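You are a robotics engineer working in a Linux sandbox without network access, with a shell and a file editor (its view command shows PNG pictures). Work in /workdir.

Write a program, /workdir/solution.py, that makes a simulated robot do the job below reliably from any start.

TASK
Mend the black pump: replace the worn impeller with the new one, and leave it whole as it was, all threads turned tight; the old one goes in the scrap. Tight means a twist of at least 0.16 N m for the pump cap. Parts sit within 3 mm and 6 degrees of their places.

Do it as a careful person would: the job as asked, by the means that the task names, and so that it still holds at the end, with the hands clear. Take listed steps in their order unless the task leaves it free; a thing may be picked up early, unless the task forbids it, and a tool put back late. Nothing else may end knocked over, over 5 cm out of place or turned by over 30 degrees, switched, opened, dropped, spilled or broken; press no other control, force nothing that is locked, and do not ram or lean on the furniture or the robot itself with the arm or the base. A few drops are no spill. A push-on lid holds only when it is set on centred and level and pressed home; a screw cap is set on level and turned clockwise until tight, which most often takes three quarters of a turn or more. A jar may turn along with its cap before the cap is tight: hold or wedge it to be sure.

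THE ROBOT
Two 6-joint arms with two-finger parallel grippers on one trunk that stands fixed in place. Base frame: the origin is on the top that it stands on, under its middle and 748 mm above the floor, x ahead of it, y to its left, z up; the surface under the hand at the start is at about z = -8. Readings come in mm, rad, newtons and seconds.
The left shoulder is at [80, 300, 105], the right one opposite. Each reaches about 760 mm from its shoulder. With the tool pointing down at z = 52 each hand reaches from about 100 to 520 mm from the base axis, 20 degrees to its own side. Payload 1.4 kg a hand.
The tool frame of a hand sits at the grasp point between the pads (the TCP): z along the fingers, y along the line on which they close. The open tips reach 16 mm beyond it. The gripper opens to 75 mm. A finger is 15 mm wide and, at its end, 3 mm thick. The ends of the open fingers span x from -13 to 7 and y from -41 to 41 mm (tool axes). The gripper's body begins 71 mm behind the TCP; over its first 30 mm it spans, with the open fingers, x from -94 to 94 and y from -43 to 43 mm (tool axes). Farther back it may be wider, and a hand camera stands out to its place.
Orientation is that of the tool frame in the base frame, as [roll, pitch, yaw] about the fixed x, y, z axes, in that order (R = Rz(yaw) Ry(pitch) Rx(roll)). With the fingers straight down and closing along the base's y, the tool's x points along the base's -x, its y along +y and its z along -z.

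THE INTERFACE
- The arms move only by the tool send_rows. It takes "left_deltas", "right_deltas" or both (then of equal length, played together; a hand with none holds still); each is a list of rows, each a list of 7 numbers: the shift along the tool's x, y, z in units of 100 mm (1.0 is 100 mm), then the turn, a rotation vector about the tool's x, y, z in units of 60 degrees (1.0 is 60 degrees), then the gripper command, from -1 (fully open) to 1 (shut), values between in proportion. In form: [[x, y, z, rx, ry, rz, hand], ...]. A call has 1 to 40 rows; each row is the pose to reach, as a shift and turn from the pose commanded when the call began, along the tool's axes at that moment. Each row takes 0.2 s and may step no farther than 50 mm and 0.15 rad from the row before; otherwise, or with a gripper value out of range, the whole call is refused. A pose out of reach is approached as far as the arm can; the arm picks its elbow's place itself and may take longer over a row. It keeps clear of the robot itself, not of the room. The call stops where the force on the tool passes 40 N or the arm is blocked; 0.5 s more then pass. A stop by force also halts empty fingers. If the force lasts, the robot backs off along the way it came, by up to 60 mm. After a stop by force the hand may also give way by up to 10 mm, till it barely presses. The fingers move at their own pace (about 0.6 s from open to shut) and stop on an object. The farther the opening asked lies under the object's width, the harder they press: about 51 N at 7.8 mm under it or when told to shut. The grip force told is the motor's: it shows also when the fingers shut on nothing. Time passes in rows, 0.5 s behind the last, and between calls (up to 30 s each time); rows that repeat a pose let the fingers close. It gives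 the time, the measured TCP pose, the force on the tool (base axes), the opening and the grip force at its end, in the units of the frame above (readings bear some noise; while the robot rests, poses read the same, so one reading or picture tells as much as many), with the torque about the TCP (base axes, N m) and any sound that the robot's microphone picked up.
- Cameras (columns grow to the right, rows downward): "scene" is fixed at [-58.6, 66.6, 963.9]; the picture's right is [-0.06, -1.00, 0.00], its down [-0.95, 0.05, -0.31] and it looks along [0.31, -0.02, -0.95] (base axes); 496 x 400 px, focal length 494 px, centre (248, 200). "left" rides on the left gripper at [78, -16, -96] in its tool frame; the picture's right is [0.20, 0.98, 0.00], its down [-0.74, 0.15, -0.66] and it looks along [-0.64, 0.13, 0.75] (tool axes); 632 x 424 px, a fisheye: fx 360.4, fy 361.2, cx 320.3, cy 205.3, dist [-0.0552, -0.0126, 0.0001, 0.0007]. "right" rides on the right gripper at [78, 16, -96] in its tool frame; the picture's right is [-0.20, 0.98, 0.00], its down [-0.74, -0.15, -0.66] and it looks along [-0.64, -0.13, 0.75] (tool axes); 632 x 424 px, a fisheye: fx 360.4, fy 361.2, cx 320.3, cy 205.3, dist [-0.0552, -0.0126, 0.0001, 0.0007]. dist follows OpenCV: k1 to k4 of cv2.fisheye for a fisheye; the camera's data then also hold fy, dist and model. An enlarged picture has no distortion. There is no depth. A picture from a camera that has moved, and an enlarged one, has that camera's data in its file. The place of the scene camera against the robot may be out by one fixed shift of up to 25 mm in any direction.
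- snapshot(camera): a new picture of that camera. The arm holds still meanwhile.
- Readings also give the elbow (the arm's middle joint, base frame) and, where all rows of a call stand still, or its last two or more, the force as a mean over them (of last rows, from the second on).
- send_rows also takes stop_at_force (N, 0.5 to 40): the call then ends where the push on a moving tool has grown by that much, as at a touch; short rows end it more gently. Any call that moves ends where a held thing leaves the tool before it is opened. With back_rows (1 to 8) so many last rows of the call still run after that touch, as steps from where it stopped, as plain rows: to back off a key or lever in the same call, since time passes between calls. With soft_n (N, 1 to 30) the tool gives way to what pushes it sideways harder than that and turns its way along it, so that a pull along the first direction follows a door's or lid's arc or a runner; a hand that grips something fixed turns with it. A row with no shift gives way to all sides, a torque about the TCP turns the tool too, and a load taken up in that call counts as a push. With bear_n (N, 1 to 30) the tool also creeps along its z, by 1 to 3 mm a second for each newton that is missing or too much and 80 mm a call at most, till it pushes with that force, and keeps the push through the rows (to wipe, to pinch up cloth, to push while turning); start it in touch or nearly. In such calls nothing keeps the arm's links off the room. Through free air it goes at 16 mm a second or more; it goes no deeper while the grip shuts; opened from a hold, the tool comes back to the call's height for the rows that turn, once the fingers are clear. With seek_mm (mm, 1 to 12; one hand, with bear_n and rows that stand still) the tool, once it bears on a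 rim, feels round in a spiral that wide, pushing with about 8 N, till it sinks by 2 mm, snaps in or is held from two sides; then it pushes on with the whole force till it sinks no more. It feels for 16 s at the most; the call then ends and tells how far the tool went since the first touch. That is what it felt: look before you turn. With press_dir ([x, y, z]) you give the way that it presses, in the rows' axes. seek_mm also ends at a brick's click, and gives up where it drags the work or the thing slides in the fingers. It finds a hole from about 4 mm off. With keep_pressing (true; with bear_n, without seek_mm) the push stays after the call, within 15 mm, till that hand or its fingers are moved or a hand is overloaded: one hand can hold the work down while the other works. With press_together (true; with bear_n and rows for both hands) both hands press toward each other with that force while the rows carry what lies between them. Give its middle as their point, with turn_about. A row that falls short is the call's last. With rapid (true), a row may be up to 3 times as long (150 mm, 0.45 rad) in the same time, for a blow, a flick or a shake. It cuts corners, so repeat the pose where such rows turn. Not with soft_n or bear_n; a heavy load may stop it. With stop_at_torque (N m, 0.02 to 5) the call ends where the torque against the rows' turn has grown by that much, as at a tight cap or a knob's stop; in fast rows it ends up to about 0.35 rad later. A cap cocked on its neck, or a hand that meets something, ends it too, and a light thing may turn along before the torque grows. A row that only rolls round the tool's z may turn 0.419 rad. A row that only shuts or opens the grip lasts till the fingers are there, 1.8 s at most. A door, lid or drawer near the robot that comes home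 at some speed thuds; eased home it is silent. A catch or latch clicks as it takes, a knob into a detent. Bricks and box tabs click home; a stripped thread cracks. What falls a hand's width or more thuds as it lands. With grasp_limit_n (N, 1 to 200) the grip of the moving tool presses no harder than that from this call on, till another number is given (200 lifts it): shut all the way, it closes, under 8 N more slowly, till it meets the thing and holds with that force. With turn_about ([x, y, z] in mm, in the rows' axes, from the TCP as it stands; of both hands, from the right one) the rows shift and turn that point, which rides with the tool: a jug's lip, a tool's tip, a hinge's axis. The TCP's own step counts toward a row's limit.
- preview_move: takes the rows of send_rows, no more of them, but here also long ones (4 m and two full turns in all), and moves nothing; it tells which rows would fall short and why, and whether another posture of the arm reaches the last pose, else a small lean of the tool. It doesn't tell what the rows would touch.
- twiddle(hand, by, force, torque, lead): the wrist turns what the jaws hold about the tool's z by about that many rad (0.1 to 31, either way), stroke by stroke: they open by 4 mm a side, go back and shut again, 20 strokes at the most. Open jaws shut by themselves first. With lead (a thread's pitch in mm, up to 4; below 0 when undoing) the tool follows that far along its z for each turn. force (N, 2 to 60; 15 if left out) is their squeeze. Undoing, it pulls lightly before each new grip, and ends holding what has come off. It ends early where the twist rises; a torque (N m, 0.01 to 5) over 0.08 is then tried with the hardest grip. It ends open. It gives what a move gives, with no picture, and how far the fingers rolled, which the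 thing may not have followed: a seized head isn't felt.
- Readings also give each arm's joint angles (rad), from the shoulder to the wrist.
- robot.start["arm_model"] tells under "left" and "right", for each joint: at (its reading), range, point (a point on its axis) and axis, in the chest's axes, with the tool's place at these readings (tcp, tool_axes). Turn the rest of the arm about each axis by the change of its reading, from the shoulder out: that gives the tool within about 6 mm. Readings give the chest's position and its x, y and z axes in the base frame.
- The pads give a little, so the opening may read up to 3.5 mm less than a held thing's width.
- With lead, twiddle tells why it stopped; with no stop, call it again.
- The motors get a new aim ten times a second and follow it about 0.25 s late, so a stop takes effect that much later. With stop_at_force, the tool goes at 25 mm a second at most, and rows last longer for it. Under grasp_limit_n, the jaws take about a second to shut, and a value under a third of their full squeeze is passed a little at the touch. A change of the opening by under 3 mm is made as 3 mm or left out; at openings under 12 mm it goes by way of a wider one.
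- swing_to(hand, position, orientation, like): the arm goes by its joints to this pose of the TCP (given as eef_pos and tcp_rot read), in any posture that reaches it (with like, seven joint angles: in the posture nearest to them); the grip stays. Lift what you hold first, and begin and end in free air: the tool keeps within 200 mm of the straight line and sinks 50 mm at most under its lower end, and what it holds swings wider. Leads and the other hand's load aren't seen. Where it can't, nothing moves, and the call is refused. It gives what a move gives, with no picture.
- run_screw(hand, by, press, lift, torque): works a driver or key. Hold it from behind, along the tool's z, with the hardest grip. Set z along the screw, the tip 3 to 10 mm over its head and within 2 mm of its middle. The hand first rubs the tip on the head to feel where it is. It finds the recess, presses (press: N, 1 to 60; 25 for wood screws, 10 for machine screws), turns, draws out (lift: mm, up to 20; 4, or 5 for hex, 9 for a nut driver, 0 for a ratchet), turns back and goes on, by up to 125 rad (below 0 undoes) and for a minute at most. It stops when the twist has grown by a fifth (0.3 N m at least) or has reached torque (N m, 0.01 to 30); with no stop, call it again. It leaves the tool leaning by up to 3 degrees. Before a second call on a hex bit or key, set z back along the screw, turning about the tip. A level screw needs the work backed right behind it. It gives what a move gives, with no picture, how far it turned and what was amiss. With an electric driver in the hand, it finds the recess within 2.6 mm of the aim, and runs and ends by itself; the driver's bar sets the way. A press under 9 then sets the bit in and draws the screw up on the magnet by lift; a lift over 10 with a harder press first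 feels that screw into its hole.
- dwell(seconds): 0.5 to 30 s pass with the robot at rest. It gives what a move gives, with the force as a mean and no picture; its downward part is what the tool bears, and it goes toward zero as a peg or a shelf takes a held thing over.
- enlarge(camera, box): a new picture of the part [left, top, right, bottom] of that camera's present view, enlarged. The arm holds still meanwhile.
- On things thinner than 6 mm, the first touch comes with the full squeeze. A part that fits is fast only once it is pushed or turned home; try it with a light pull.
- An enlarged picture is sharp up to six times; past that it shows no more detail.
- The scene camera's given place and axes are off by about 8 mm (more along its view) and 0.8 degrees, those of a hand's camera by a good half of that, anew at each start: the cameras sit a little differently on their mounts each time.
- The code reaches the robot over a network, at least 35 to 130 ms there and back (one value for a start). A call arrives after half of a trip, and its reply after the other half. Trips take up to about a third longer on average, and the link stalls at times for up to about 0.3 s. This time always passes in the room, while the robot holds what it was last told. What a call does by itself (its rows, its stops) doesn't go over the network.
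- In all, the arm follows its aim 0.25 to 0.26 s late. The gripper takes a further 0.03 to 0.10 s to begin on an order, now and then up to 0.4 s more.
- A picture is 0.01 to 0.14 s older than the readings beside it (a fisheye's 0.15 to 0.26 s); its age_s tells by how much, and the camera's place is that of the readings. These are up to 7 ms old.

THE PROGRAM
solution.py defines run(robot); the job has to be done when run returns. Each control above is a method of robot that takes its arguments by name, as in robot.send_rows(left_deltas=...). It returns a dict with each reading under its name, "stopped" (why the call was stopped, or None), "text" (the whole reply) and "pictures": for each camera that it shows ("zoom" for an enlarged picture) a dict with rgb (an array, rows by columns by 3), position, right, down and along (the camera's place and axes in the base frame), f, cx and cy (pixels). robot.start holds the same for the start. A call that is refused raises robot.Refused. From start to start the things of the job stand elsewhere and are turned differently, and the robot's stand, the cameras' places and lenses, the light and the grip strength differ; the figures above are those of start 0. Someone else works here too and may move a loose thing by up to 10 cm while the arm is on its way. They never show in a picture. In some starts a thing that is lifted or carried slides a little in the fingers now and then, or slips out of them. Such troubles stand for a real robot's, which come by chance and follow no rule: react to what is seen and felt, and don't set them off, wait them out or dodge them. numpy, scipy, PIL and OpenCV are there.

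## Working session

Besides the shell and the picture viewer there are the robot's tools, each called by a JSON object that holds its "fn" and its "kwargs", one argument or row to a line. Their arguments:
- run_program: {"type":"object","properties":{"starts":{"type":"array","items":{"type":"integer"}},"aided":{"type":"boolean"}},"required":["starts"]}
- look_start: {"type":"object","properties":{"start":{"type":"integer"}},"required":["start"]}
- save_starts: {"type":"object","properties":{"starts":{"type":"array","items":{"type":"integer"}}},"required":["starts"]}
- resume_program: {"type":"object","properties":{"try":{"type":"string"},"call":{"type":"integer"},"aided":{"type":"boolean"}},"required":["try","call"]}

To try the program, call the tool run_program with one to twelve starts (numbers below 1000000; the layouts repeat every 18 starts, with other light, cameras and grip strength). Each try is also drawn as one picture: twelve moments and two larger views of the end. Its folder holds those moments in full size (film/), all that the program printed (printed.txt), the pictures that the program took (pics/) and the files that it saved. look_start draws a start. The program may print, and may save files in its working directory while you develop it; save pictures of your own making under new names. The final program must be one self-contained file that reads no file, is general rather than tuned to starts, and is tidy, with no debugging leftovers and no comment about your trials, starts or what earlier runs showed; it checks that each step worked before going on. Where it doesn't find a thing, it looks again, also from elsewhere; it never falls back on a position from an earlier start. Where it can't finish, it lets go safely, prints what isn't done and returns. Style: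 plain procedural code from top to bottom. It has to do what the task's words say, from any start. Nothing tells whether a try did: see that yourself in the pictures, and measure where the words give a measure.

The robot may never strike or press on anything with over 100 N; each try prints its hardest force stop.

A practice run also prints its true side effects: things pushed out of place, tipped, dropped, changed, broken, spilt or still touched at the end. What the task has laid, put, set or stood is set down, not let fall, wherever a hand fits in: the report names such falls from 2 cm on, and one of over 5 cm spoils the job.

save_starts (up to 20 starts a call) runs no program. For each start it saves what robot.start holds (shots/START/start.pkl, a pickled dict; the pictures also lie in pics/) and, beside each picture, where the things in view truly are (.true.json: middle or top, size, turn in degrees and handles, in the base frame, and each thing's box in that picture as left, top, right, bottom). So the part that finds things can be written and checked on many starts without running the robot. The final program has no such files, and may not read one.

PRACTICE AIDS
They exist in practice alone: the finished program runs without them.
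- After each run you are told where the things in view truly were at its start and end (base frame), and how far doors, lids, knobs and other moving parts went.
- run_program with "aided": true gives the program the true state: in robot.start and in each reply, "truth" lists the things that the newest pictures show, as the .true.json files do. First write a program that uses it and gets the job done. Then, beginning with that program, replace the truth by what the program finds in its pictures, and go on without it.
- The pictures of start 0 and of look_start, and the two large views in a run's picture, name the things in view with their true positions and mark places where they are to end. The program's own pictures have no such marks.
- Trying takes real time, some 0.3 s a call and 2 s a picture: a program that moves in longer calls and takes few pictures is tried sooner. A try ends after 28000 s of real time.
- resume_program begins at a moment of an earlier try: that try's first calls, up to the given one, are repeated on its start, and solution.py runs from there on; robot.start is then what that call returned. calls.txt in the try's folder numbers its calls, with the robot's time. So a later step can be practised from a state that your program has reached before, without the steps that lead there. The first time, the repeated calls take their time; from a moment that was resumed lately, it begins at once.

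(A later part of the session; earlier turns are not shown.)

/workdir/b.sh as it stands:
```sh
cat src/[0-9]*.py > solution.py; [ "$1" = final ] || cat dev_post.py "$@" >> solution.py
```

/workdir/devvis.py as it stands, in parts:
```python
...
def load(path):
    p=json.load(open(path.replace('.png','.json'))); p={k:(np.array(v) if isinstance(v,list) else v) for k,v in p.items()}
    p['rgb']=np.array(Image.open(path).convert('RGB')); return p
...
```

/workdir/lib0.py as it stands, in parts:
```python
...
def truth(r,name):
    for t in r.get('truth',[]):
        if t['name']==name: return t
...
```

{"fn": "run_program", "kwargs": {
  "starts": [84,85,86,87]
}}

```text
start 84: the program ran to its end; ended at 898 s after 787 calls; force stops 0; side effects: none; picture: runs/057_start84/film.png
truly, at the start (base frame, mm): new impeller middle [593.0, -420.0, 10.0], turned 141.0 degrees; pump cap middle [374.0, -180.0, 92.0], turned 52.0 degrees; scrap tray top [108.0, -85.0, 2.0], turned -50.0 degrees; leaflet middle [579.0, -33.0, 130.0], turned -32.0 degrees; scrap middle [108.0, -85.0, 10.0], turned -50.0 degrees
truly, at the end (base frame, mm): pump cap middle [374.0, -180.0, 91.0], turned 132.0 degrees; worn impeller middle [107.0, -86.0, 14.0], turned 15.0 degrees; scrap tray top [108.0, -85.0, 2.0], turned -50.0 degrees; scrap middle [108.0, -85.0, 10.0], turned -50.0 degrees; leaflet middle [579.0, -33.0, 130.0], turned -32.0 degrees
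Setback: the cap is not where it was
The pump is mended.

start 85: the program ran to its end; ended at 766 s after 691 calls; force stops 0; side effects: none; picture: runs/057_start85/film.png
truly, at the start (base frame, mm): new impeller middle [225.0, -121.0, 3.0], turned 110.0 degrees; pump cap middle [298.0, 73.0, 86.0], turned 128.0 degrees; scrap tray top [263.0, 357.0, -5.0], turned -77.0 degrees; leaflet middle [516.0, 184.0, 124.0], turned -105.0 degrees; scrap middle [263.0, 357.0, 4.0], turned -77.0 degrees
truly, at the end (base frame, mm): pump cap middle [298.0, 73.0, 85.0], turned -95.0 degrees; worn impeller middle [260.0, 357.0, 7.0], turned -30.0 degrees; scrap tray top [263.0, 357.0, -5.0], turned -77.0 degrees; scrap middle [263.0, 357.0, 4.0], turned -77.0 degrees; leaflet middle [516.0, 184.0, 124.0], turned -105.0 degrees
The pump is mended.

start 86: the program ran to its end; ended at 850 s after 717 calls; force stops 0; side effects: none; picture: runs/057_start86/film.png
truly, at the start (base frame, mm): new impeller middle [388.0, -382.0, 4.0], turned 137.0 degrees; pump cap middle [292.0, -264.0, 86.0], turned -51.0 degrees; scrap tray top [154.0, -161.0, -4.0], turned -49.0 degrees; leaflet middle [488.0, -126.0, 125.0], turned -64.0 degrees; scrap middle [154.0, -161.0, 5.0], turned -49.0 degrees
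truly, at the end (base frame, mm): pump cap middle [292.0, -264.0, 86.0], turned 129.0 degrees; worn impeller middle [157.0, -157.0, 8.0], turned -1.0 degrees; scrap tray top [154.0, -161.0, -4.0], turned -49.0 degrees; scrap middle [154.0, -161.0, 5.0], turned -49.0 degrees; leaflet middle [488.0, -126.0, 125.0], turned -64.0 degrees
Setback: the cap is not where it was
The pump is mended.

start 87: the program ran to its end; ended at 741 s after 665 calls; force stops 0; side effects: none; picture: runs/057_start87/film.png
truly, at the start (base frame, mm): new impeller middle [508.0, -269.0, 3.0], turned 7.0 degrees; pump cap middle [381.0, -206.0, 85.0], turned 96.0 degrees; scrap tray top [106.0, -101.0, -5.0], turned -72.0 degrees; leaflet middle [619.0, -28.0, 123.0], turned -52.0 degrees; scrap middle [106.0, -101.0, 3.0], turned -72.0 degrees
truly, at the end (base frame, mm): pump cap middle [381.0, -206.0, 84.0], turned -43.0 degrees; worn impeller middle [106.0, -101.0, 7.0], turned 14.0 degrees; scrap tray top [106.0, -101.0, -5.0], turned -72.0 degrees; scrap middle [106.0, -101.0, 3.0], turned -72.0 degrees
The pump is mended.
```

View /workdir/runs/057_start84/film.png

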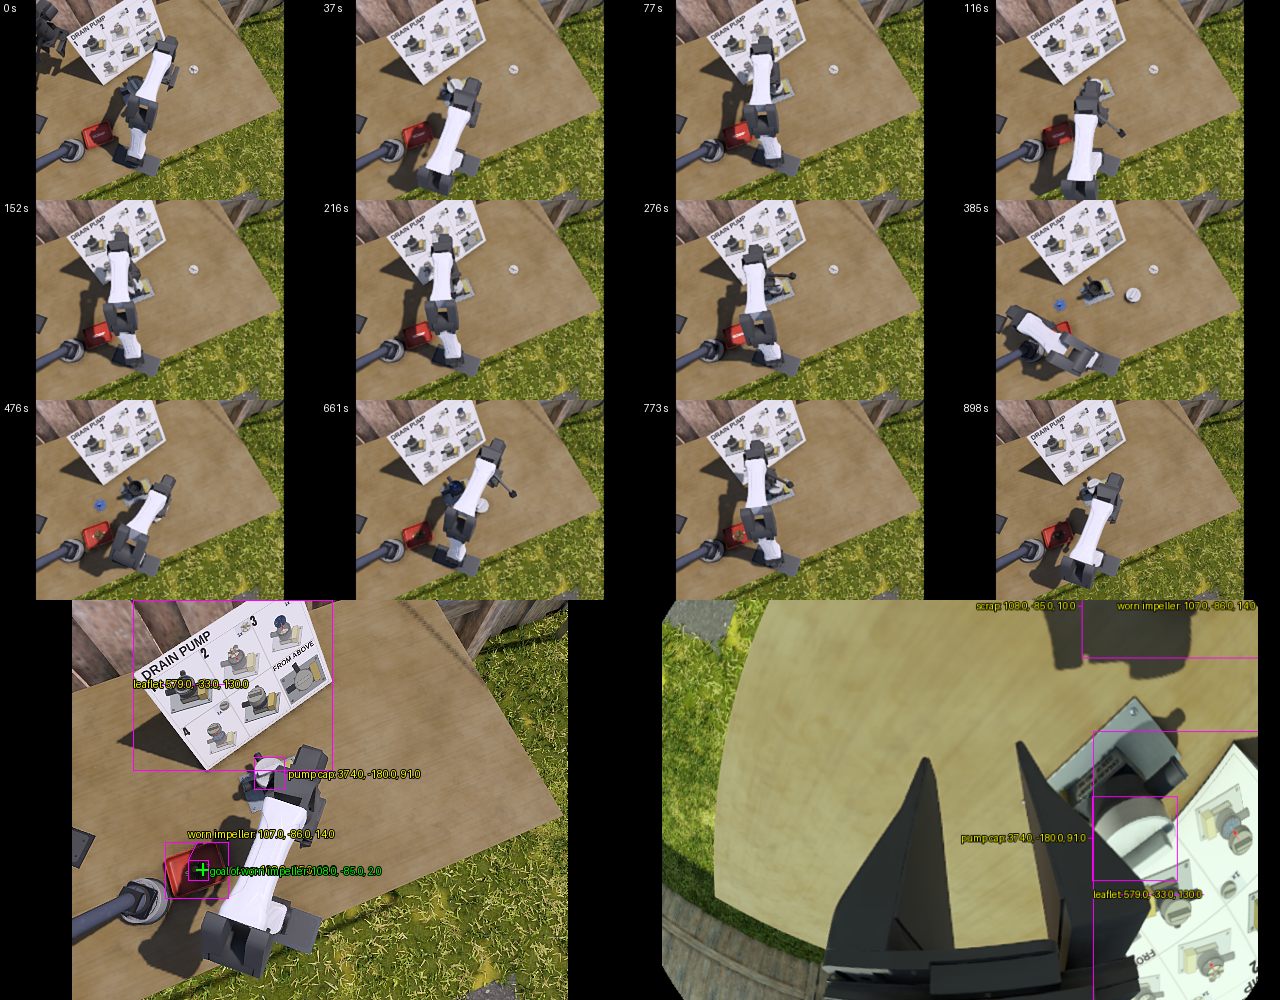

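```bash
cd /workdir; ls runs/057_start84 runs/057_start84/film; ls runs/057_start84/pics | wc -l; ls runs/057_start84/pics | tail -70 | grep png | tr '\n' ' '
```

```text
runs/057_start84:
calls.txt
film
film.png
pics
printed.txt
solution.py

runs/057_start84/film:
00_0s.png
01_37s.png
02_77s.png
03_116s.png
04_152s.png
05_216s.png
06_276s.png
07_385s.png
08_476s.png
09_661s.png
10_773s.png
11_898s.png
180
441_zoom.png 465_zoom.png 473_zoom.png 480_zoom.png 489_zoom.png 494_zoom.png 496_zoom.png 503_zoom.png 506_zoom.png 515_zoom.png 519_zoom.png 542_zoom.png 549_zoom.png 558_right.png 563_right.png 568_right.png 574_right.png 579_right.png 584_right.png 589_right.png 593_zoom.png 602_zoom.png 609_zoom.png 619_zoom.png 627_zoom.png 629_zoom.png 635_zoom.png 638_zoom.png 641_zoom.png 645_zoom.png 648_zoom.png 701_zoom.png 748_zoom.png 797_zoom.png 835_zoom.png 
```

{"fn": "run_program", "kwargs": {
  "starts": [88,89,90,91,92,93,94,95,96,97,98,99]
}}

```text
start 88: the program ran to its end; ended at 838 s after 759 calls; force stops 0; side effects: none; picture: runs/058_start88/film.png
truly, at the start (base frame, mm): new impeller middle [417.0, -55.0, 11.0], turned -175.0 degrees; pump cap middle [318.0, -154.0, 93.0], turned -83.0 degrees; scrap tray top [369.0, 121.0, 3.0], turned -95.0 degrees; scrap middle [369.0, 121.0, 12.0], turned -95.0 degrees; leaflet middle [601.0, -63.0, 132.0], turned -82.0 degrees
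truly, at the end (base frame, mm): pump cap middle [318.0, -154.0, 93.0], turned 96.0 degrees; worn impeller middle [361.0, 98.0, 15.0], turned -172.0 degrees; scrap tray top [369.0, 121.0, 3.0], turned -95.0 degrees; scrap middle [369.0, 121.0, 12.0], turned -95.0 degrees
The pump is mended.

start 89: the program ran to its end; ended at 744 s after 674 calls; force stops 0; side effects: none; picture: runs/058_start89/film.png
truly, at the start (base frame, mm): new impeller middle [405.0, -123.0, 2.0], turned -130.0 degrees; pump cap middle [353.0, -236.0, 85.0], turned 93.0 degrees; scrap tray top [147.0, -111.0, -6.0], turned -21.0 degrees; leaflet middle [559.0, -36.0, 123.0], turned -39.0 degrees; scrap middle [147.0, -111.0, 3.0], turned -21.0 degrees
truly, at the end (base frame, mm): pump cap middle [353.0, -236.0, 84.0], turned -79.0 degrees; worn impeller middle [147.0, -107.0, 6.0], turned 16.0 degrees; scrap tray top [147.0, -111.0, -6.0], turned -21.0 degrees; scrap middle [147.0, -111.0, 3.0], turned -21.0 degrees; leaflet middle [559.0, -36.0, 123.0], turned -39.0 degrees
The pump is mended.

start 90: the program ran to its end; ended at 925 s after 818 calls; force stops 0; side effects: none; picture: runs/058_start90/film.png
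truly, at the start (base frame, mm): new impeller middle [253.0, -163.0, 4.0], turned 133.0 degrees; pump cap middle [287.0, 86.0, 86.0], turned -56.0 degrees; scrap tray top [191.0, 251.0, -4.0], turned -117.0 degrees; scrap middle [191.0, 251.0, 5.0], turned -117.0 degrees; leaflet middle [571.0, 74.0, 125.0], turned -102.0 degrees
truly, at the end (base frame, mm): coin strainer middle [287.0, 86.0, 73.0], turned -95.0 degrees; pump cap middle [287.0, 86.0, 86.0], turned -96.0 degrees; worn impeller middle [190.0, 255.0, 8.0], turned -57.0 degrees; scrap tray top [191.0, 251.0, -4.0], turned -117.0 degrees; scrap middle [191.0, 251.0, 5.0], turned -117.0 degrees; leaflet middle [571.0, 74.0, 125.0], turned -102.0 degrees
Setback: the scrap tray is not where it was
The pump is mended.

start 91: the program ran to its end; ended at 839 s after 764 calls; force stops 0; side effects: none; picture: runs/058_start91/film.png
truly, at the start (base frame, mm): new impeller middle [366.0, -184.0, 11.0], turned -179.0 degrees; pump cap middle [285.0, 82.0, 94.0], turned 67.0 degrees; scrap tray top [316.0, 327.0, 3.0], turned -80.0 degrees; scrap middle [316.0, 327.0, 12.0], turned -80.0 degrees; leaflet middle [543.0, 134.0, 132.0], turned -88.0 degrees
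truly, at the end (base frame, mm): new impeller middle [285.0, 82.0, 56.0], turned -156.0 degrees; coin strainer middle [285.0, 83.0, 80.0], turned -81.0 degrees; pump cap middle [285.0, 82.0, 93.0], turned -97.0 degrees; worn impeller middle [316.0, 329.0, 15.0], turned -43.0 degrees; scrap tray top [316.0, 327.0, 3.0], turned -80.0 degrees; scrap middle [316.0, 327.0, 12.0], turned -80.0 degrees; leaflet middle [543.0, 134.0, 132.0], turned -88.0 degrees
Setback: the strainer is not where it was
The pump is mended.

start 92: the program ran to its end; ended at 811 s after 687 calls; force stops 0; side effects: none; picture: runs/058_start92/film.png
truly, at the start (base frame, mm): new impeller middle [234.0, -67.0, 12.0], turned 45.0 degrees; pump cap middle [298.0, -185.0, 95.0], turned 134.0 degrees; scrap tray top [112.0, -120.0, 4.0], turned -26.0 degrees; leaflet middle [583.0, -73.0, 133.0], turned -52.0 degrees; scrap middle [112.0, -120.0, 12.0], turned -26.0 degrees
truly, at the end (base frame, mm): pump cap middle [298.0, -185.0, 93.0], turned 136.0 degrees; worn impeller middle [111.0, -123.0, 16.0], turned 1.0 degrees; scrap tray top [112.0, -120.0, 4.0], turned -26.0 degrees; scrap middle [112.0, -120.0, 12.0], turned -26.0 degrees; leaflet middle [583.0, -73.0, 133.0], turned -52.0 degrees
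The pump is mended.

start 93: the program ran to its end; ended at 779 s after 685 calls; force stops 0; side effects: none; picture: runs/058_start93/film.png
truly, at the start (base frame, mm): new impeller middle [511.0, -306.0, 3.0], turned 14.0 degrees; pump cap middle [402.0, -195.0, 84.0], turned -40.0 degrees; scrap tray top [232.0, -121.0, -5.0], turned -22.0 degrees; scrap middle [232.0, -121.0, 3.0], turned -22.0 degrees; leaflet middle [476.0, -28.0, 124.0], turned -44.0 degrees
truly, at the end (base frame, mm): pump cap middle [402.0, -195.0, 84.0], turned -40.0 degrees; worn impeller middle [233.0, -118.0, 7.0], turned -15.0 degrees; scrap tray top [232.0, -121.0, -5.0], turned -22.0 degrees; scrap middle [232.0, -121.0, 3.0], turned -22.0 degrees; leaflet middle [476.0, -28.0, 124.0], turned -44.0 degrees
The pump is mended.

start 94: the program ran to its end; ended at 878 s after 797 calls; force stops 0; side effects: none; picture: runs/058_start94/film.png
truly, at the start (base frame, mm): new impeller middle [236.0, -372.0, 3.0], turned -105.0 degrees; pump cap middle [343.0, -224.0, 85.0], turned 94.0 degrees; scrap tray top [266.0, 51.0, -5.0], turned -69.0 degrees; scrap middle [266.0, 51.0, 3.0], turned -69.0 degrees; leaflet middle [613.0, -97.0, 123.0], turned -53.0 degrees
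truly, at the end (base frame, mm): pump cap middle [343.0, -224.0, 84.0], turned 130.0 degrees; worn impeller middle [267.0, 50.0, 7.0], turned 1.0 degrees; scrap tray top [266.0, 51.0, -5.0], turned -69.0 degrees; scrap middle [266.0, 51.0, 3.0], turned -69.0 degrees; enamel mug middle [48.0, 680.0, 31.0], turned -10.0 degrees
Setback: the cap has left the fingers
The pump is mended.

start 95: the program ran to its end; ended at 797 s after 733 calls; force stops 0; side effects: none; picture: runs/058_start95/film.png
truly, at the start (base frame, mm): new impeller middle [494.0, -201.0, 5.0], turned -81.0 degrees; pump cap middle [351.0, -176.0, 86.0], turned -46.0 degrees; scrap tray top [125.0, -84.0, -3.0], turned -29.0 degrees; leaflet middle [579.0, -8.0, 125.0], turned -50.0 degrees; scrap middle [125.0, -84.0, 5.0], turned -29.0 degrees
truly, at the end (base frame, mm): pump cap middle [351.0, -176.0, 86.0], turned 134.0 degrees; worn impeller middle [127.0, -81.0, 9.0], turned 1.0 degrees; scrap tray top [125.0, -83.0, -3.0], turned -29.0 degrees; scrap middle [125.0, -83.0, 5.0], turned -29.0 degrees
Setback: the strainer is not where it was
The pump is mended.

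start 96: the program ran to its end; ended at 831 s after 715 calls; force stops 0; side effects: none; picture: runs/058_start96/film.png
truly, at the start (base frame, mm): new impeller middle [349.0, -457.0, 11.0], turned 100.0 degrees; pump cap middle [246.0, -289.0, 93.0], turned -88.0 degrees; scrap tray top [121.0, -136.0, 3.0], turned -94.0 degrees; leaflet middle [525.0, -250.0, 132.0], turned -91.0 degrees; scrap middle [121.0, -136.0, 12.0], turned -94.0 degrees; enamel mug middle [574.0, 603.0, 39.0], turned -48.0 degrees
truly, at the end (base frame, mm): pump cap middle [246.0, -289.0, 93.0], turned 177.0 degrees; worn impeller middle [122.0, -135.0, 15.0], turned -28.0 degrees; scrap tray top [121.0, -136.0, 3.0], turned -94.0 degrees; scrap middle [121.0, -136.0, 12.0], turned -94.0 degrees; leaflet middle [525.0, -250.0, 132.0], turned -91.0 degrees
The pump is mended.

start 97: the program ran to its end; ended at 859 s after 728 calls; force stops 0; side effects: none; picture: runs/058_start97/film.png
truly, at the start (base frame, mm): new impeller middle [447.0, -431.0, 3.0], turned -68.0 degrees; pump cap middle [311.0, -203.0, 84.0], turned -46.0 degrees; scrap tray top [196.0, -61.0, -5.0], turned -65.0 degrees; leaflet middle [554.0, -131.0, 123.0], turned -54.0 degrees; scrap middle [196.0, -61.0, 3.0], turned -65.0 degrees
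truly, at the end (base frame, mm): pump cap middle [311.0, -203.0, 84.0], turned -47.0 degrees; worn impeller middle [196.0, -59.0, 7.0], turned -1.0 degrees; scrap tray top [196.0, -61.0, -5.0], turned -65.0 degrees; scrap middle [196.0, -61.0, 3.0], turned -65.0 degrees; leaflet middle [554.0, -131.0, 123.0], turned -54.0 degrees
Setback: the strainer is not where it was
The pump is mended.

start 98: the program ran to its end; ended at 756 s after 661 calls; force stops 0; side effects: none; picture: runs/058_start98/film.png
truly, at the start (base frame, mm): new impeller middle [242.0, -56.0, 8.0], turned 75.0 degrees; pump cap middle [281.0, 121.0, 89.0], turned -130.0 degrees; scrap tray top [441.0, 334.0, 0.0], turned -156.0 degrees; scrap middle [441.0, 334.0, 8.0], turned -156.0 degrees; leaflet middle [529.0, -59.0, 128.0], turned -120.0 degrees
truly, at the end (base frame, mm): pump cap middle [281.0, 121.0, 89.0], turned 50.0 degrees; worn impeller middle [442.0, 336.0, 12.0], turned -87.0 degrees; scrap tray top [441.0, 334.0, 0.0], turned -156.0 degrees; scrap middle [441.0, 334.0, 8.0], turned -156.0 degrees; leaflet middle [529.0, -59.0, 128.0], turned -120.0 degrees
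The pump is mended.

start 99: the program ran to its end; ended at 772 s after 721 calls; force stops 0; side effects: none; picture: runs/058_start99/film.png
truly, at the start (base frame, mm): new impeller middle [188.0, -35.0, 6.0], turned 128.0 degrees; pump cap middle [338.0, 151.0, 88.0], turned -60.0 degrees; scrap tray top [447.0, 389.0, -2.0], turned -108.0 degrees; scrap middle [447.0, 389.0, 7.0], turned -108.0 degrees; leaflet middle [510.0, 4.0, 127.0], turned -129.0 degrees
truly, at the end (base frame, mm): pump cap middle [338.0, 151.0, 88.0], turned -136.0 degrees; worn impeller middle [451.0, 390.0, 10.0], turned -101.0 degrees; scrap tray top [447.0, 389.0, -2.0], turned -108.0 degrees; scrap middle [447.0, 389.0, 7.0], turned -108.0 degrees; leaflet middle [510.0, 4.0, 127.0], turned -129.0 degrees
The pump is mended.
```

```bash
cd /workdir; grep -A12 "take .* cap" runs/056_start74/dev.txt | tail -14 | cut -c1-120; python3 - <<'EOF'
import glob,json,pickle,collections
seen=collections.defaultdict(set)
for f in glob.glob('/workdir/shots/*/pics/*.true.json')+glob.glob('/workdir/shots/*/*.true.json'):
    s=int(f.split('/')[3]); d=json.load(open(f)); d=d if isinstance(d,list) else d.get('things',d)
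    for t in d: seen[t['name']].add((s,s%18,tuple(int(x) for x in t.get('centre',t.get('top',[0])))))
for f in glob.glob('/workdir/runs/*/truth.pkl'):
    s=int(f.split('start')[1].split('/')[0]); d=pickle.load(open(f,'rb'))
    for t in (d.values() if isinstance(d,dict) else d):
        try: seen[t['name']].add((s,s%18,tuple(int(x) for x in t.get('centre',t.get('top',[0])))))
        except Exception as e: pass
for k,v in seen.items(): print(k,len(v), sorted(v) if len(v)<14 else '')
EOF
```

```text
480#405 take right cap T[393, -376, 21]y-8t0
507#432 hold cap [-1.4 -0.   0.5][ 0.2  0.2 -0.2] T[394, -377, 52]y-8t0
518#439 hold cap [-0.3 -0.2  0.7][-0.1 -0.1 -0.3] T[296, -181, 123]y135t1
537#461  press 9 [ 0.6  0.4 78.6] 9.6 T[299, -186, 100]y136t2
570#501 let go cap [ 292.1 -191.2   82.8] T[298, -185, 99]y-70t0
613#546 let go cap [ 292.2 -191.8   79.8] T[298, -185, 97]y113t0
656#592 let go cap [ 292.7 -193.3   79.1] T[298, -185, 96]y-70t0
700#638 let go cap [ 291.7 -191.3   77.7] T[298, -185, 94]y113t0
730#668  tight 0.85 T[298, -185, 93]y15t0
734#671 let go cap [ 292.4 -191.7   78.2] T[298, -185, 93]y15t0
The pump is mended.
new impeller 54 
pump cap 54 
scrap tray 54 
scrap 54 
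leaflet 54 
enamel mug 5 [(6, 6, (574, 603, 39)), (22, 4, (48, 680, 31)), (24, 6, (574, 603, 39)), (40, 4, (48, 680, 31)), (42, 6, (574, 603, 39))]
```

{"fn": "save_starts", "kwargs": {
  "starts": [500,501,502,503,504,505,506,507,508,509,510,511,512,513,514,515,516,517]
}}

```text
shots/500: start.pkl, pics/000_scene.true.json, pics/000_right.true.json, pics/000_left.true.json
shots/501: start.pkl, pics/000_scene.true.json, pics/000_right.true.json, pics/000_left.true.json
shots/502: start.pkl, pics/000_scene.true.json, pics/000_right.true.json, pics/000_left.true.json
shots/503: start.pkl, pics/000_scene.true.json, pics/000_right.true.json, pics/000_left.true.json
shots/504: start.pkl, pics/000_scene.true.json, pics/000_right.true.json, pics/000_left.true.json
shots/505: start.pkl, pics/000_scene.true.json, pics/000_right.true.json, pics/000_left.true.json
shots/506: start.pkl, pics/000_scene.true.json, pics/000_right.true.json, pics/000_left.true.json
shots/507: start.pkl, pics/000_scene.true.json, pics/000_right.true.json, pics/000_left.true.json
shots/508: start.pkl, pics/000_scene.true.json, pics/000_right.true.json, pics/000_left.true.json
shots/509: start.pkl, pics/000_scene.true.json, pics/000_right.true.json, pics/000_left.true.json
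shots/510: start.pkl, pics/000_scene.true.json, pics/000_right.true.json, pics/000_left.true.json
shots/511: start.pkl, pics/000_scene.true.json, pics/000_right.true.json, pics/000_left.true.json
shots/512: start.pkl, pics/000_scene.true.json, pics/000_right.true.json, pics/000_left.true.json
shots/513: start.pkl, pics/000_scene.true.json, pics/000_right.true.json, pics/000_left.true.json
shots/514: start.pkl, pics/000_scene.true.json, pics/000_right.true.json, pics/000_left.true.json
shots/515: start.pkl, pics/000_scene.true.json, pics/000_right.true.json, pics/000_left.true.json
shots/516: start.pkl, pics/000_scene.true.json, pics/000_right.true.json, pics/000_left.true.json
shots/517: start.pkl, pics/000_scene.true.json, pics/000_right.true.json, pics/000_left.true.json
```

```bash
cd /workdir && ls runs/058_start90/pics | grep png | sed 's/.png//' | tr '\n' ' '; cat mont.py
```

```text
000_left 000_right 000_scene 006_zoom 009_zoom 015_zoom 018_zoom 027_left 032_left 038_left 044_left 049_left 055_left 060_left 067_zoom 073_zoom 078_zoom 084_zoom 092_left 098_left 103_left 109_left 114_left 120_left 125_left 133_zoom 137_zoom 142_zoom 148_zoom 154_zoom 164_right 170_right 175_right 180_right 186_right 191_right 196_right 201_zoom 205_zoom 209_zoom 213_zoom 221_zoom 242_zoom 260_zoom 279_zoom 299_zoom 311_zoom 332_zoom 340_zoom 348_zoom 366_zoom 372_zoom 381_zoom 386_zoom 395_left 400_left 405_left 410_left 416_left 421_left 426_left 430_zoom 434_zoom 448_zoom 450_zoom 458_zoom 474_zoom 484_zoom 492_zoom 494_zoom 499_zoom 502_zoom 505_zoom 509_zoom 512_zoom 515_zoom 520_zoom 543_zoom 550_zoom 558_zoom 567_zoom 572_zoom 574_zoom 577_zoom 580_zoom 583_zoom 594_zoom 601_zoom 618_zoom 625_zoom 635_zoom 648_zoom 654_zoom 656_zoom 659_zoom 663_zoom 671_zoom 693_zoom 740_zoom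 786_zoom 832_zoom 867_zoom import sys
from PIL import Image, ImageDraw
def mont(files,out,cols=3,scale=1.0,crop=None):
    ims=[Image.open(f).convert('RGB') for f in files]
    if crop: ims=[i.crop(crop) for i in ims]
    if scale!=1: ims=[i.resize((int(i.width*scale),int(i.height*scale)),Image.LANCZOS) for i in ims]
    w=max(i.width for i in ims);h=max(i.height for i in ims)
    rows=(len(ims)+cols-1)//cols
    W=Image.new('RGB',(w*cols,h*rows))
    d=ImageDraw.Draw(W)
    for k,i in enumerate(ims):
        W.paste(i,(w*(k%cols),h*(k//cols)))
        t=files[k].replace('runs/','').replace('pics/','').replace('.png','')
        d.rectangle([w*(k%cols),h*(k//cols),w*(k%cols)+6*len(t)+4,h*(k//cols)+12],fill=(0,0,0))
        d.text((w*(k%cols)+2,h*(k//cols)),t,fill=(255,255,0))
    W.save(out)
if __name__=='__main__':
    mont(sys.argv[4:],sys.argv[1],int(sys.argv[2]),float(sys.argv[3]))
```

```bash
cd /workdir && P=runs/058_start90/pics; python3 mont.py pics/m.png 3 0.6 $P/133_zoom.png $P/386_zoom.png $P/430_zoom.png $P/434_zoom.png $P/448_zoom.png $P/450_zoom.png
```

```text
(no output)
```

View /workdir/pics/m.png

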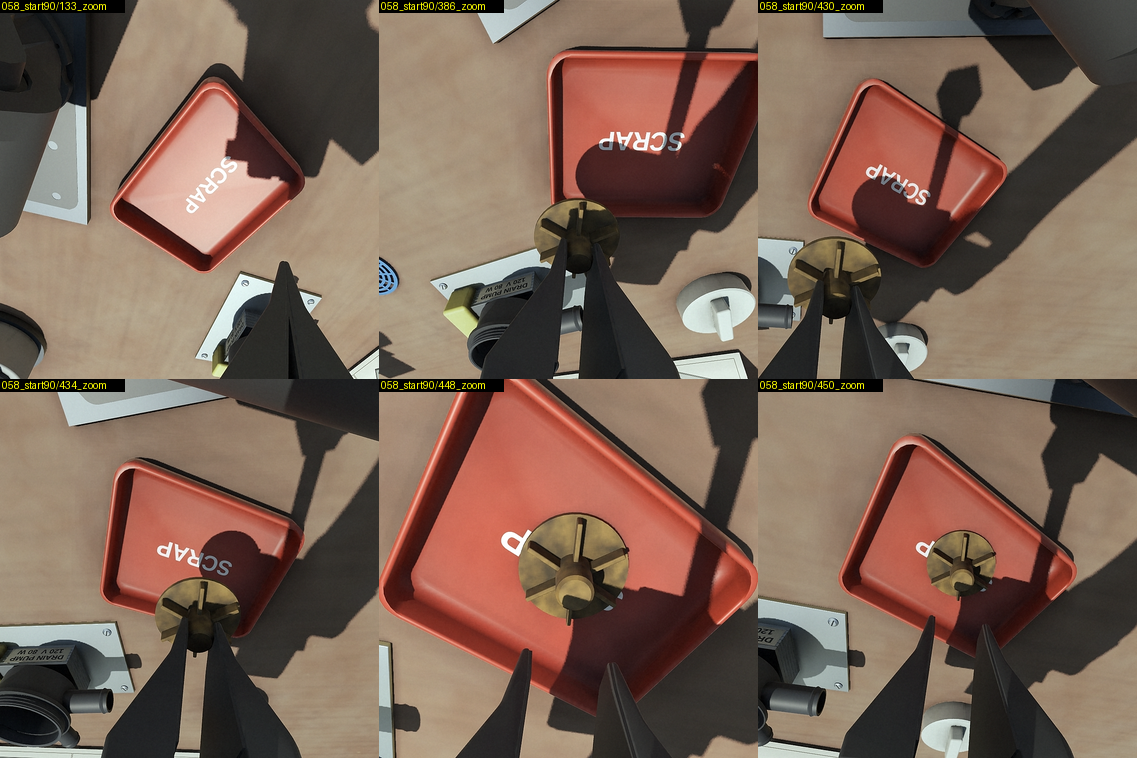

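```bash
cd /workdir && cp solution.py bak/final_058.py && cat > x_find.py <<'EOF'
_p=persist; _n=[0]
def persist(c,*a):
    _n[0]+=1
    return True if _n[0]>1 else _p(c,*a)
EOF
sh b.sh x_find.py
```

```text
(no output)
```

{"fn": "run_program", "kwargs": {
  "starts": [90],
  "aided": true
}}

```text
start 90: the program ran to its end; ended at 149 s after 119 calls; force stops 0; side effects: none; picture: runs/060_start90/film.png
truly, at the start (base frame, mm): new impeller middle [253.0, -163.0, 4.0], turned 133.0 degrees; pump cap middle [287.0, 86.0, 86.0], turned -56.0 degrees; scrap tray top [191.0, 251.0, -4.0], turned -117.0 degrees; scrap middle [191.0, 251.0, 5.0], turned -117.0 degrees; leaflet middle [571.0, 74.0, 125.0], turned -102.0 degrees
truly, at the end (base frame, mm): new impeller middle [253.0, -163.0, 4.0], turned 133.0 degrees; pump cap middle [287.0, 86.0, 86.0], turned -56.0 degrees; scrap tray top [191.0, 251.0, -4.0], turned -117.0 degrees; scrap middle [191.0, 251.0, 5.0], turned -117.0 degrees; leaflet middle [571.0, 74.0, 125.0], turned -102.0 degrees
The pump is mended. [142s cpu 39, 0 pecks, 24 pics]
```

```bash
cd /workdir && cat runs/059_start90/dev.txt | cut -c1-150; grep -h "scra" runs/056_start*/dev.txt | cut -c1-120; cat devvis.py | grep -n "^def "
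```

```text
131#114  confirm scra [186.9 257.5  -4.7] t5 0.69 pic 22
131#114 found scrap tray [186.9 257.5  -4.7] y65t5 T[191, 251, 5]y-117t0
130#114  confirm scra [293.7 337.6   8.2] t1 0.68 pic 22
130#114 found scrap tray [293.7 337.6   8.2] y101t1 T[316, 327, 12]y-80t0
131#113  confirm scra [ 106.4 -133.3    6.9] t0 0.58 pic 22
131#113 found scrap tray [ 106.4 -133.3    6.9] y154t0 T[112, -120, 12]y-26t0
133#113  confirm scra [ 215.  -121.2   -7.8] t2 0.66 pic 22
133#113 found scrap tray [ 215.  -121.2   -7.8] y159t2 T[232, -121, 3]y-22t0
191#167  confirm scra [253.1  15.8  -4.2] t1 0.5 pic 33
194#171  confirm scra [252.2  11.   -4.3] t1 0.51 pic 34
197#175  confirm scra [299.9  18.4  -3.5] t4 0.43 pic 35
200#179 found scrap tray [252.2  11.   -4.3] y110t1 T[266, 51, 3]y-69t0
136#123  confirm scra [ 112.1 -100.3   -2.3] t2 0.54 pic 24
140#127  confirm scra [114.6 -88.9  -3. ] t3 0.52 pic 25
146#135 found scrap tray [ 112.1 -100.3   -2.3] y150t2 T[125, -84, 5]y-29t0
218#171  confirm scra [ 138.  -140.    -1.1] t2 0.68 pic 33
218#171 found scrap tray [ 138.  -140.    -1.1] y86t2 T[121, -136, 12]y-94t0
133#113  confirm scra [190.7 -61.   -6.3] t2 0.63 pic 22
133#113 found scrap tray [190.7 -61.   -6.3] y113t2 T[196, -61, 3]y-65t0
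143#126  confirm scra [448.9 337.2  -4.7] t1 0.48 pic 25
154#131  confirm scra [448.8 342.5  -1.9] t3 0.51 pic 26
164#139 found scrap tray [448.8 342.5  -1.9] y25t3 T[441, 334, 8]y-156t0
138#121  confirm scra [445.4 388.2  -1.9] t0 0.47 pic 24
147#126  confirm scra [446.  389.7  -1.4] t3 0.52 pic 25
158#135 found scrap tray [446.  389.7  -1.4] y74t3 T[447, 389, 7]y-108t0
124#111  confirm scra [419.7 241.5   2.7] t4 0.79 pic 22
124#111 found scrap tray [419.7 241.5   2.7] y19t4 T[439, 244, 11]y-161t0
130#114  confirm scra [208.7 217.9  -4.4] t1 0.85 pic 22
130#114 found scrap tray [208.7 217.9  -4.4] y80t1 T[205, 211, 5]y-101t0
3:def src(*names):
7:def overlay(view,items,s=1,gamma=0.7,text=''):
17:def sheet(ims,cols=3,out='pics/m.png',scale=1):
23:def load(path):
26:def log(run):
31:def tr(things,name):
34:def bundle(make,D,free,obs,rounds=(3,2,1.2,0.7,0.5,0.4,0.3),sig=3.0,verbose=True):
73:def calib(L):
82:def handview(e,C):
84:def truths(st):
92:def logview(e):
97:def looks(run,idx=None,cols=4,scale=.7,out='pics/m.png',s=1):
100:def surveys():
104:def topdown(v,z,mm=3,X=(-150,750),Y=(-650,650)):cat: runs/059_start90/dev.txt: No such file or directory
```

```bash
cd /workdir && cat runs/060_start90/dev.txt | cut -c1-150; sed -n 1,30p devvis.py; sed -n 92,100p devvis.py; head -24 runs/056_start76/dev.txt | cut -c1-120; head -22 runs/056_start78/dev.txt | cut -c1-120
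```

```text
9#8 fingers 0.78
18#16 fingers 0.82
46#53 panorama left [210.  297.2 165. ] 7 to pic 10
71#58  confirm pump [288.6  84.   -5.9] t1 0.79 pic 11
71#58 found pump [288.6  84.   -5.9] y-96t1 T[287, 86, 86]y-56t0
92#72 pump left [285.3  91.6  -1.2] [ 0.  -0.9 -0.1  1.4  1.2  0.1]
120#109 panorama left [210.  297.2 165. ] 7 to pic 21
120#109 found leaflet [567.1  84.3  -5.8] y-101t1 T[571, 74, 125]y-102t0
136#115  confirm scra [183.8 262.5  -1.1] t3 0.8 pic 22
136#115 found scrap tray [183.8 262.5  -1.1] y64t3 T[191, 251, 5]y-117t0
149#119  confirm new  [ 251.4 -154.5   -8.2] t1 0.63 pic 23
149#119 found new impeller [ 251.4 -154.5   -8.2] y13t1 T[253, -163, 4]y133t0
The pump is mended.
import pickle,glob,json,sys,time
from PIL import Image
def src(*names):
    for n in names: exec(compile(open(glob.glob(f'/workdir/src/{n}*.py')[0]).read(),glob.glob(f'/workdir/src/{n}*.py')[0],'exec'),globals())
src('00','10','20','30','40','45')
np.set_printoptions(precision=2,suppress=True,linewidth=200)
def overlay(view,items,s=1,gamma=0.7,text=''):
    im=((view.rgb/255.)**gamma*255).astype('u1')
    im[view.blocked>0]=(im[view.blocked>0]*0.7+np.array([0,0,60])).astype('u1')
    if s!=1: im=cv2.resize(im,None,fx=s,fy=s,interpolation=cv2.INTER_CUBIC)
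    for k,(shape,pose,*o) in enumerate(items):
        P,T,W=seen_edges(view,shape,pose,o[0] if o else ())
        a=project(view,P-T*0.45); b=project(view,P+T*0.45)
        for u,v in zip(a,b): cv2.line(im,tuple(np.round(((u+.5)*s-.5)*16).astype(int)),tuple(np.round(((v+.5)*s-.5)*16).astype(int)),[(0,255,0),(255,0,255),(255,255,0),(0,255,255)][k%4],1,cv2.LINE_AA,4)
    if text: cv2.putText(im,text,(3,14),0,0.5,(0,0,0),3); cv2.putText(im,text,(3,14),0,0.5,(255,255,0),1)
    return im
def sheet(ims,cols=3,out='pics/m.png',scale=1):
    if scale!=1: ims=[cv2.resize(i,None,fx=scale,fy=scale,interpolation=cv2.INTER_AREA) for i in ims]
    h=max(i.shape[0] for i in ims); w=max(i.shape[1] for i in ims)
    W=np.zeros((h*((len(ims)+cols-1)//cols),w*cols,3),'u1')
    for k,i in enumerate(ims): W[h*(k//cols):h*(k//cols)+i.shape[0],w*(k%cols):w*(k%cols)+i.shape[1]]=i
    Image.fromarray(W).save(out)
def load(path):
    p=json.load(open(path.replace('.png','.json'))); p={k:(np.array(v) if isinstance(v,list) else v) for k,v in p.items()}
    p['rgb']=np.array(Image.open(path).convert('RGB')); return p
def log(run):
    L=pickle.load(open(f'/workdir/runs/{run}/log.pkl','rb'))
    for e in L:
        if 'png' in e['pic']: e['pic']['rgb']=cv2.imdecode(e['pic']['png'],1)
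    return L
def logview(e):
    v=make_view(e['pic'])
    if 'pose' in e: v.pose=e['pose']
    if e.get('side'): block_fingers(v,e['tool'],e['gap'])
    return v
def looks(run,idx=None,cols=4,scale=.7,out='pics/m.png',s=1):
    L=log(run); idx=range(len(L)) if idx is None else idx
    sheet([overlay(logview(L[i]),[(SH[n],p) for n,p,sh in L[i]['items']],s=s,text=f"{i%len(L)} {L[i]['tag']} "+' '.join(f'{n} {sh:.2f}' for n,p,sh in L[i]['items'])) for i in idx],cols,out,scale)
def surveys():
7#8 fingers 0.75
16#16 fingers 0.79
42#53 panorama left [210.  297.1 165. ] 7 to pic 10
111#109 panorama right [ 210.  -297.6  165. ] 7 to pic 21
138#114  confirm pump [ 340.9 -218.3   -9.5] t2 0.67 pic 22
138#114 found pump [ 340.9 -218.3   -9.5] y-50t2 T[343, -224, 85]y94t0
157#127 pump right [ 345.5 -230.1   -4. ] [-0.  -1.  -0.2 -0.1  2.   0.6]
182#163 panorama right [ 210.  -297.6  165. ] 7 to pic 32
182#163 found leaflet [ 615.2 -107.8   -6.7] y-53t1 T[613, -97, 123]y-53t0
191#167  confirm scra [253.1  15.8  -4.2] t1 0.5 pic 33
194#171  confirm scra [252.2  11.   -4.3] t1 0.51 pic 34
197#175  confirm scra [299.9  18.4  -3.5] t4 0.43 pic 35
200#179 found scrap tray [252.2  11.   -4.3] y110t1 T[266, 51, 3]y-69t0
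211#183  confirm new  [ 235.8 -378.4   -7.3] t1 0.72 pic 37
211#183 found new impeller [ 235.8 -378.4   -7.3] y14t1 T[236, -372, 3]y-105t0
236#196  off? 0.8
240#199 let go cap [ 345.2 -230.    70.1] T[343, -224, 87]y-72t0
263#212  off? 0.8
267#215 let go cap [ 344.8 -229.7   71.4] T[343, -224, 88]y111t0
290#228  off? 0.7
294#231 let go cap [ 344.7 -230.4   72.6] T[343, -224, 90]y-72t0
317#244  off? 10.1
320#247 hold cap [-1.2 -0.7 -0.4][-0.1  0.   0.4] T[343, -224, 120]y112t1
339#258 let go cap [ 372.4 -424.9   -3.4] T[370, -420, 12]y-28t0
8#8 fingers 0.8
17#16 fingers 0.73
44#53 panorama left [210. 297. 165.] 7 to pic 10
133#113 panorama right [ 210.  -297.5  165. ] 7 to pic 21
162#118  confirm pump [ 234.2 -288.2   -3.6] t4 0.69 pic 22
162#118 found pump [ 234.2 -288.2   -3.6] y-92t4 T[246, -289, 93]y-88t0
181#131 pump right [ 262.5 -291.9   -1.1] [-0.  -0.1 -0.4 -3.6  0.5 -4.2]
206#167 panorama right [ 210.  -297.5  165. ] 7 to pic 32
206#167 found leaflet [ 541.5 -251.1   -0.5] y-91t2 T[525, -250, 132]y-91t0
218#171  confirm scra [ 138.  -140.    -1.1] t2 0.68 pic 33
218#171 found scrap tray [ 138.  -140.    -1.1] y86t2 T[121, -136, 12]y-94t0
231#175  confirm new  [ 365.5 -459.9   -1.6] t0 0.68 pic 34
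231#175 found new impeller [ 365.5 -459.9   -1.6] y40t0 T[349, -457, 11]y100t0
252#187  off? 0.8
256#190 let go cap [ 262.9 -292.2   72.1] T[246, -289, 94]y94t0
285#204  off? 0.6
288#207 let go cap [ 262.9 -292.1   74. ] T[246, -289, 96]y-84t0
318#223  off? 0.7
322#226 let go cap [ 262.7 -293.    75.4] T[246, -289, 97]y93t0
354#243  off? 10.7
357#246 hold cap [-1.5 -0.2  0.4][-0.6  0.2 -0.4] T[249, -289, 136]y-83t1
376#259 let go cap [327.9 -79.2  -0. ] T[309, -77, 21]y-143t0
```

```bash
cd /workdir && sed -i 's/im=((view.rgb\/255.)/im=((np.clip(np.exp(view.tone)-22,0,255)\/255.)/' devvis.py && P=runs/058_start90/pics; python3 mont.py pics/m.png 4 0.45 $P/{067,073,078,084,137,142,148,154,201,205,209,213}_zoom.png
```

```text
(no output)
```

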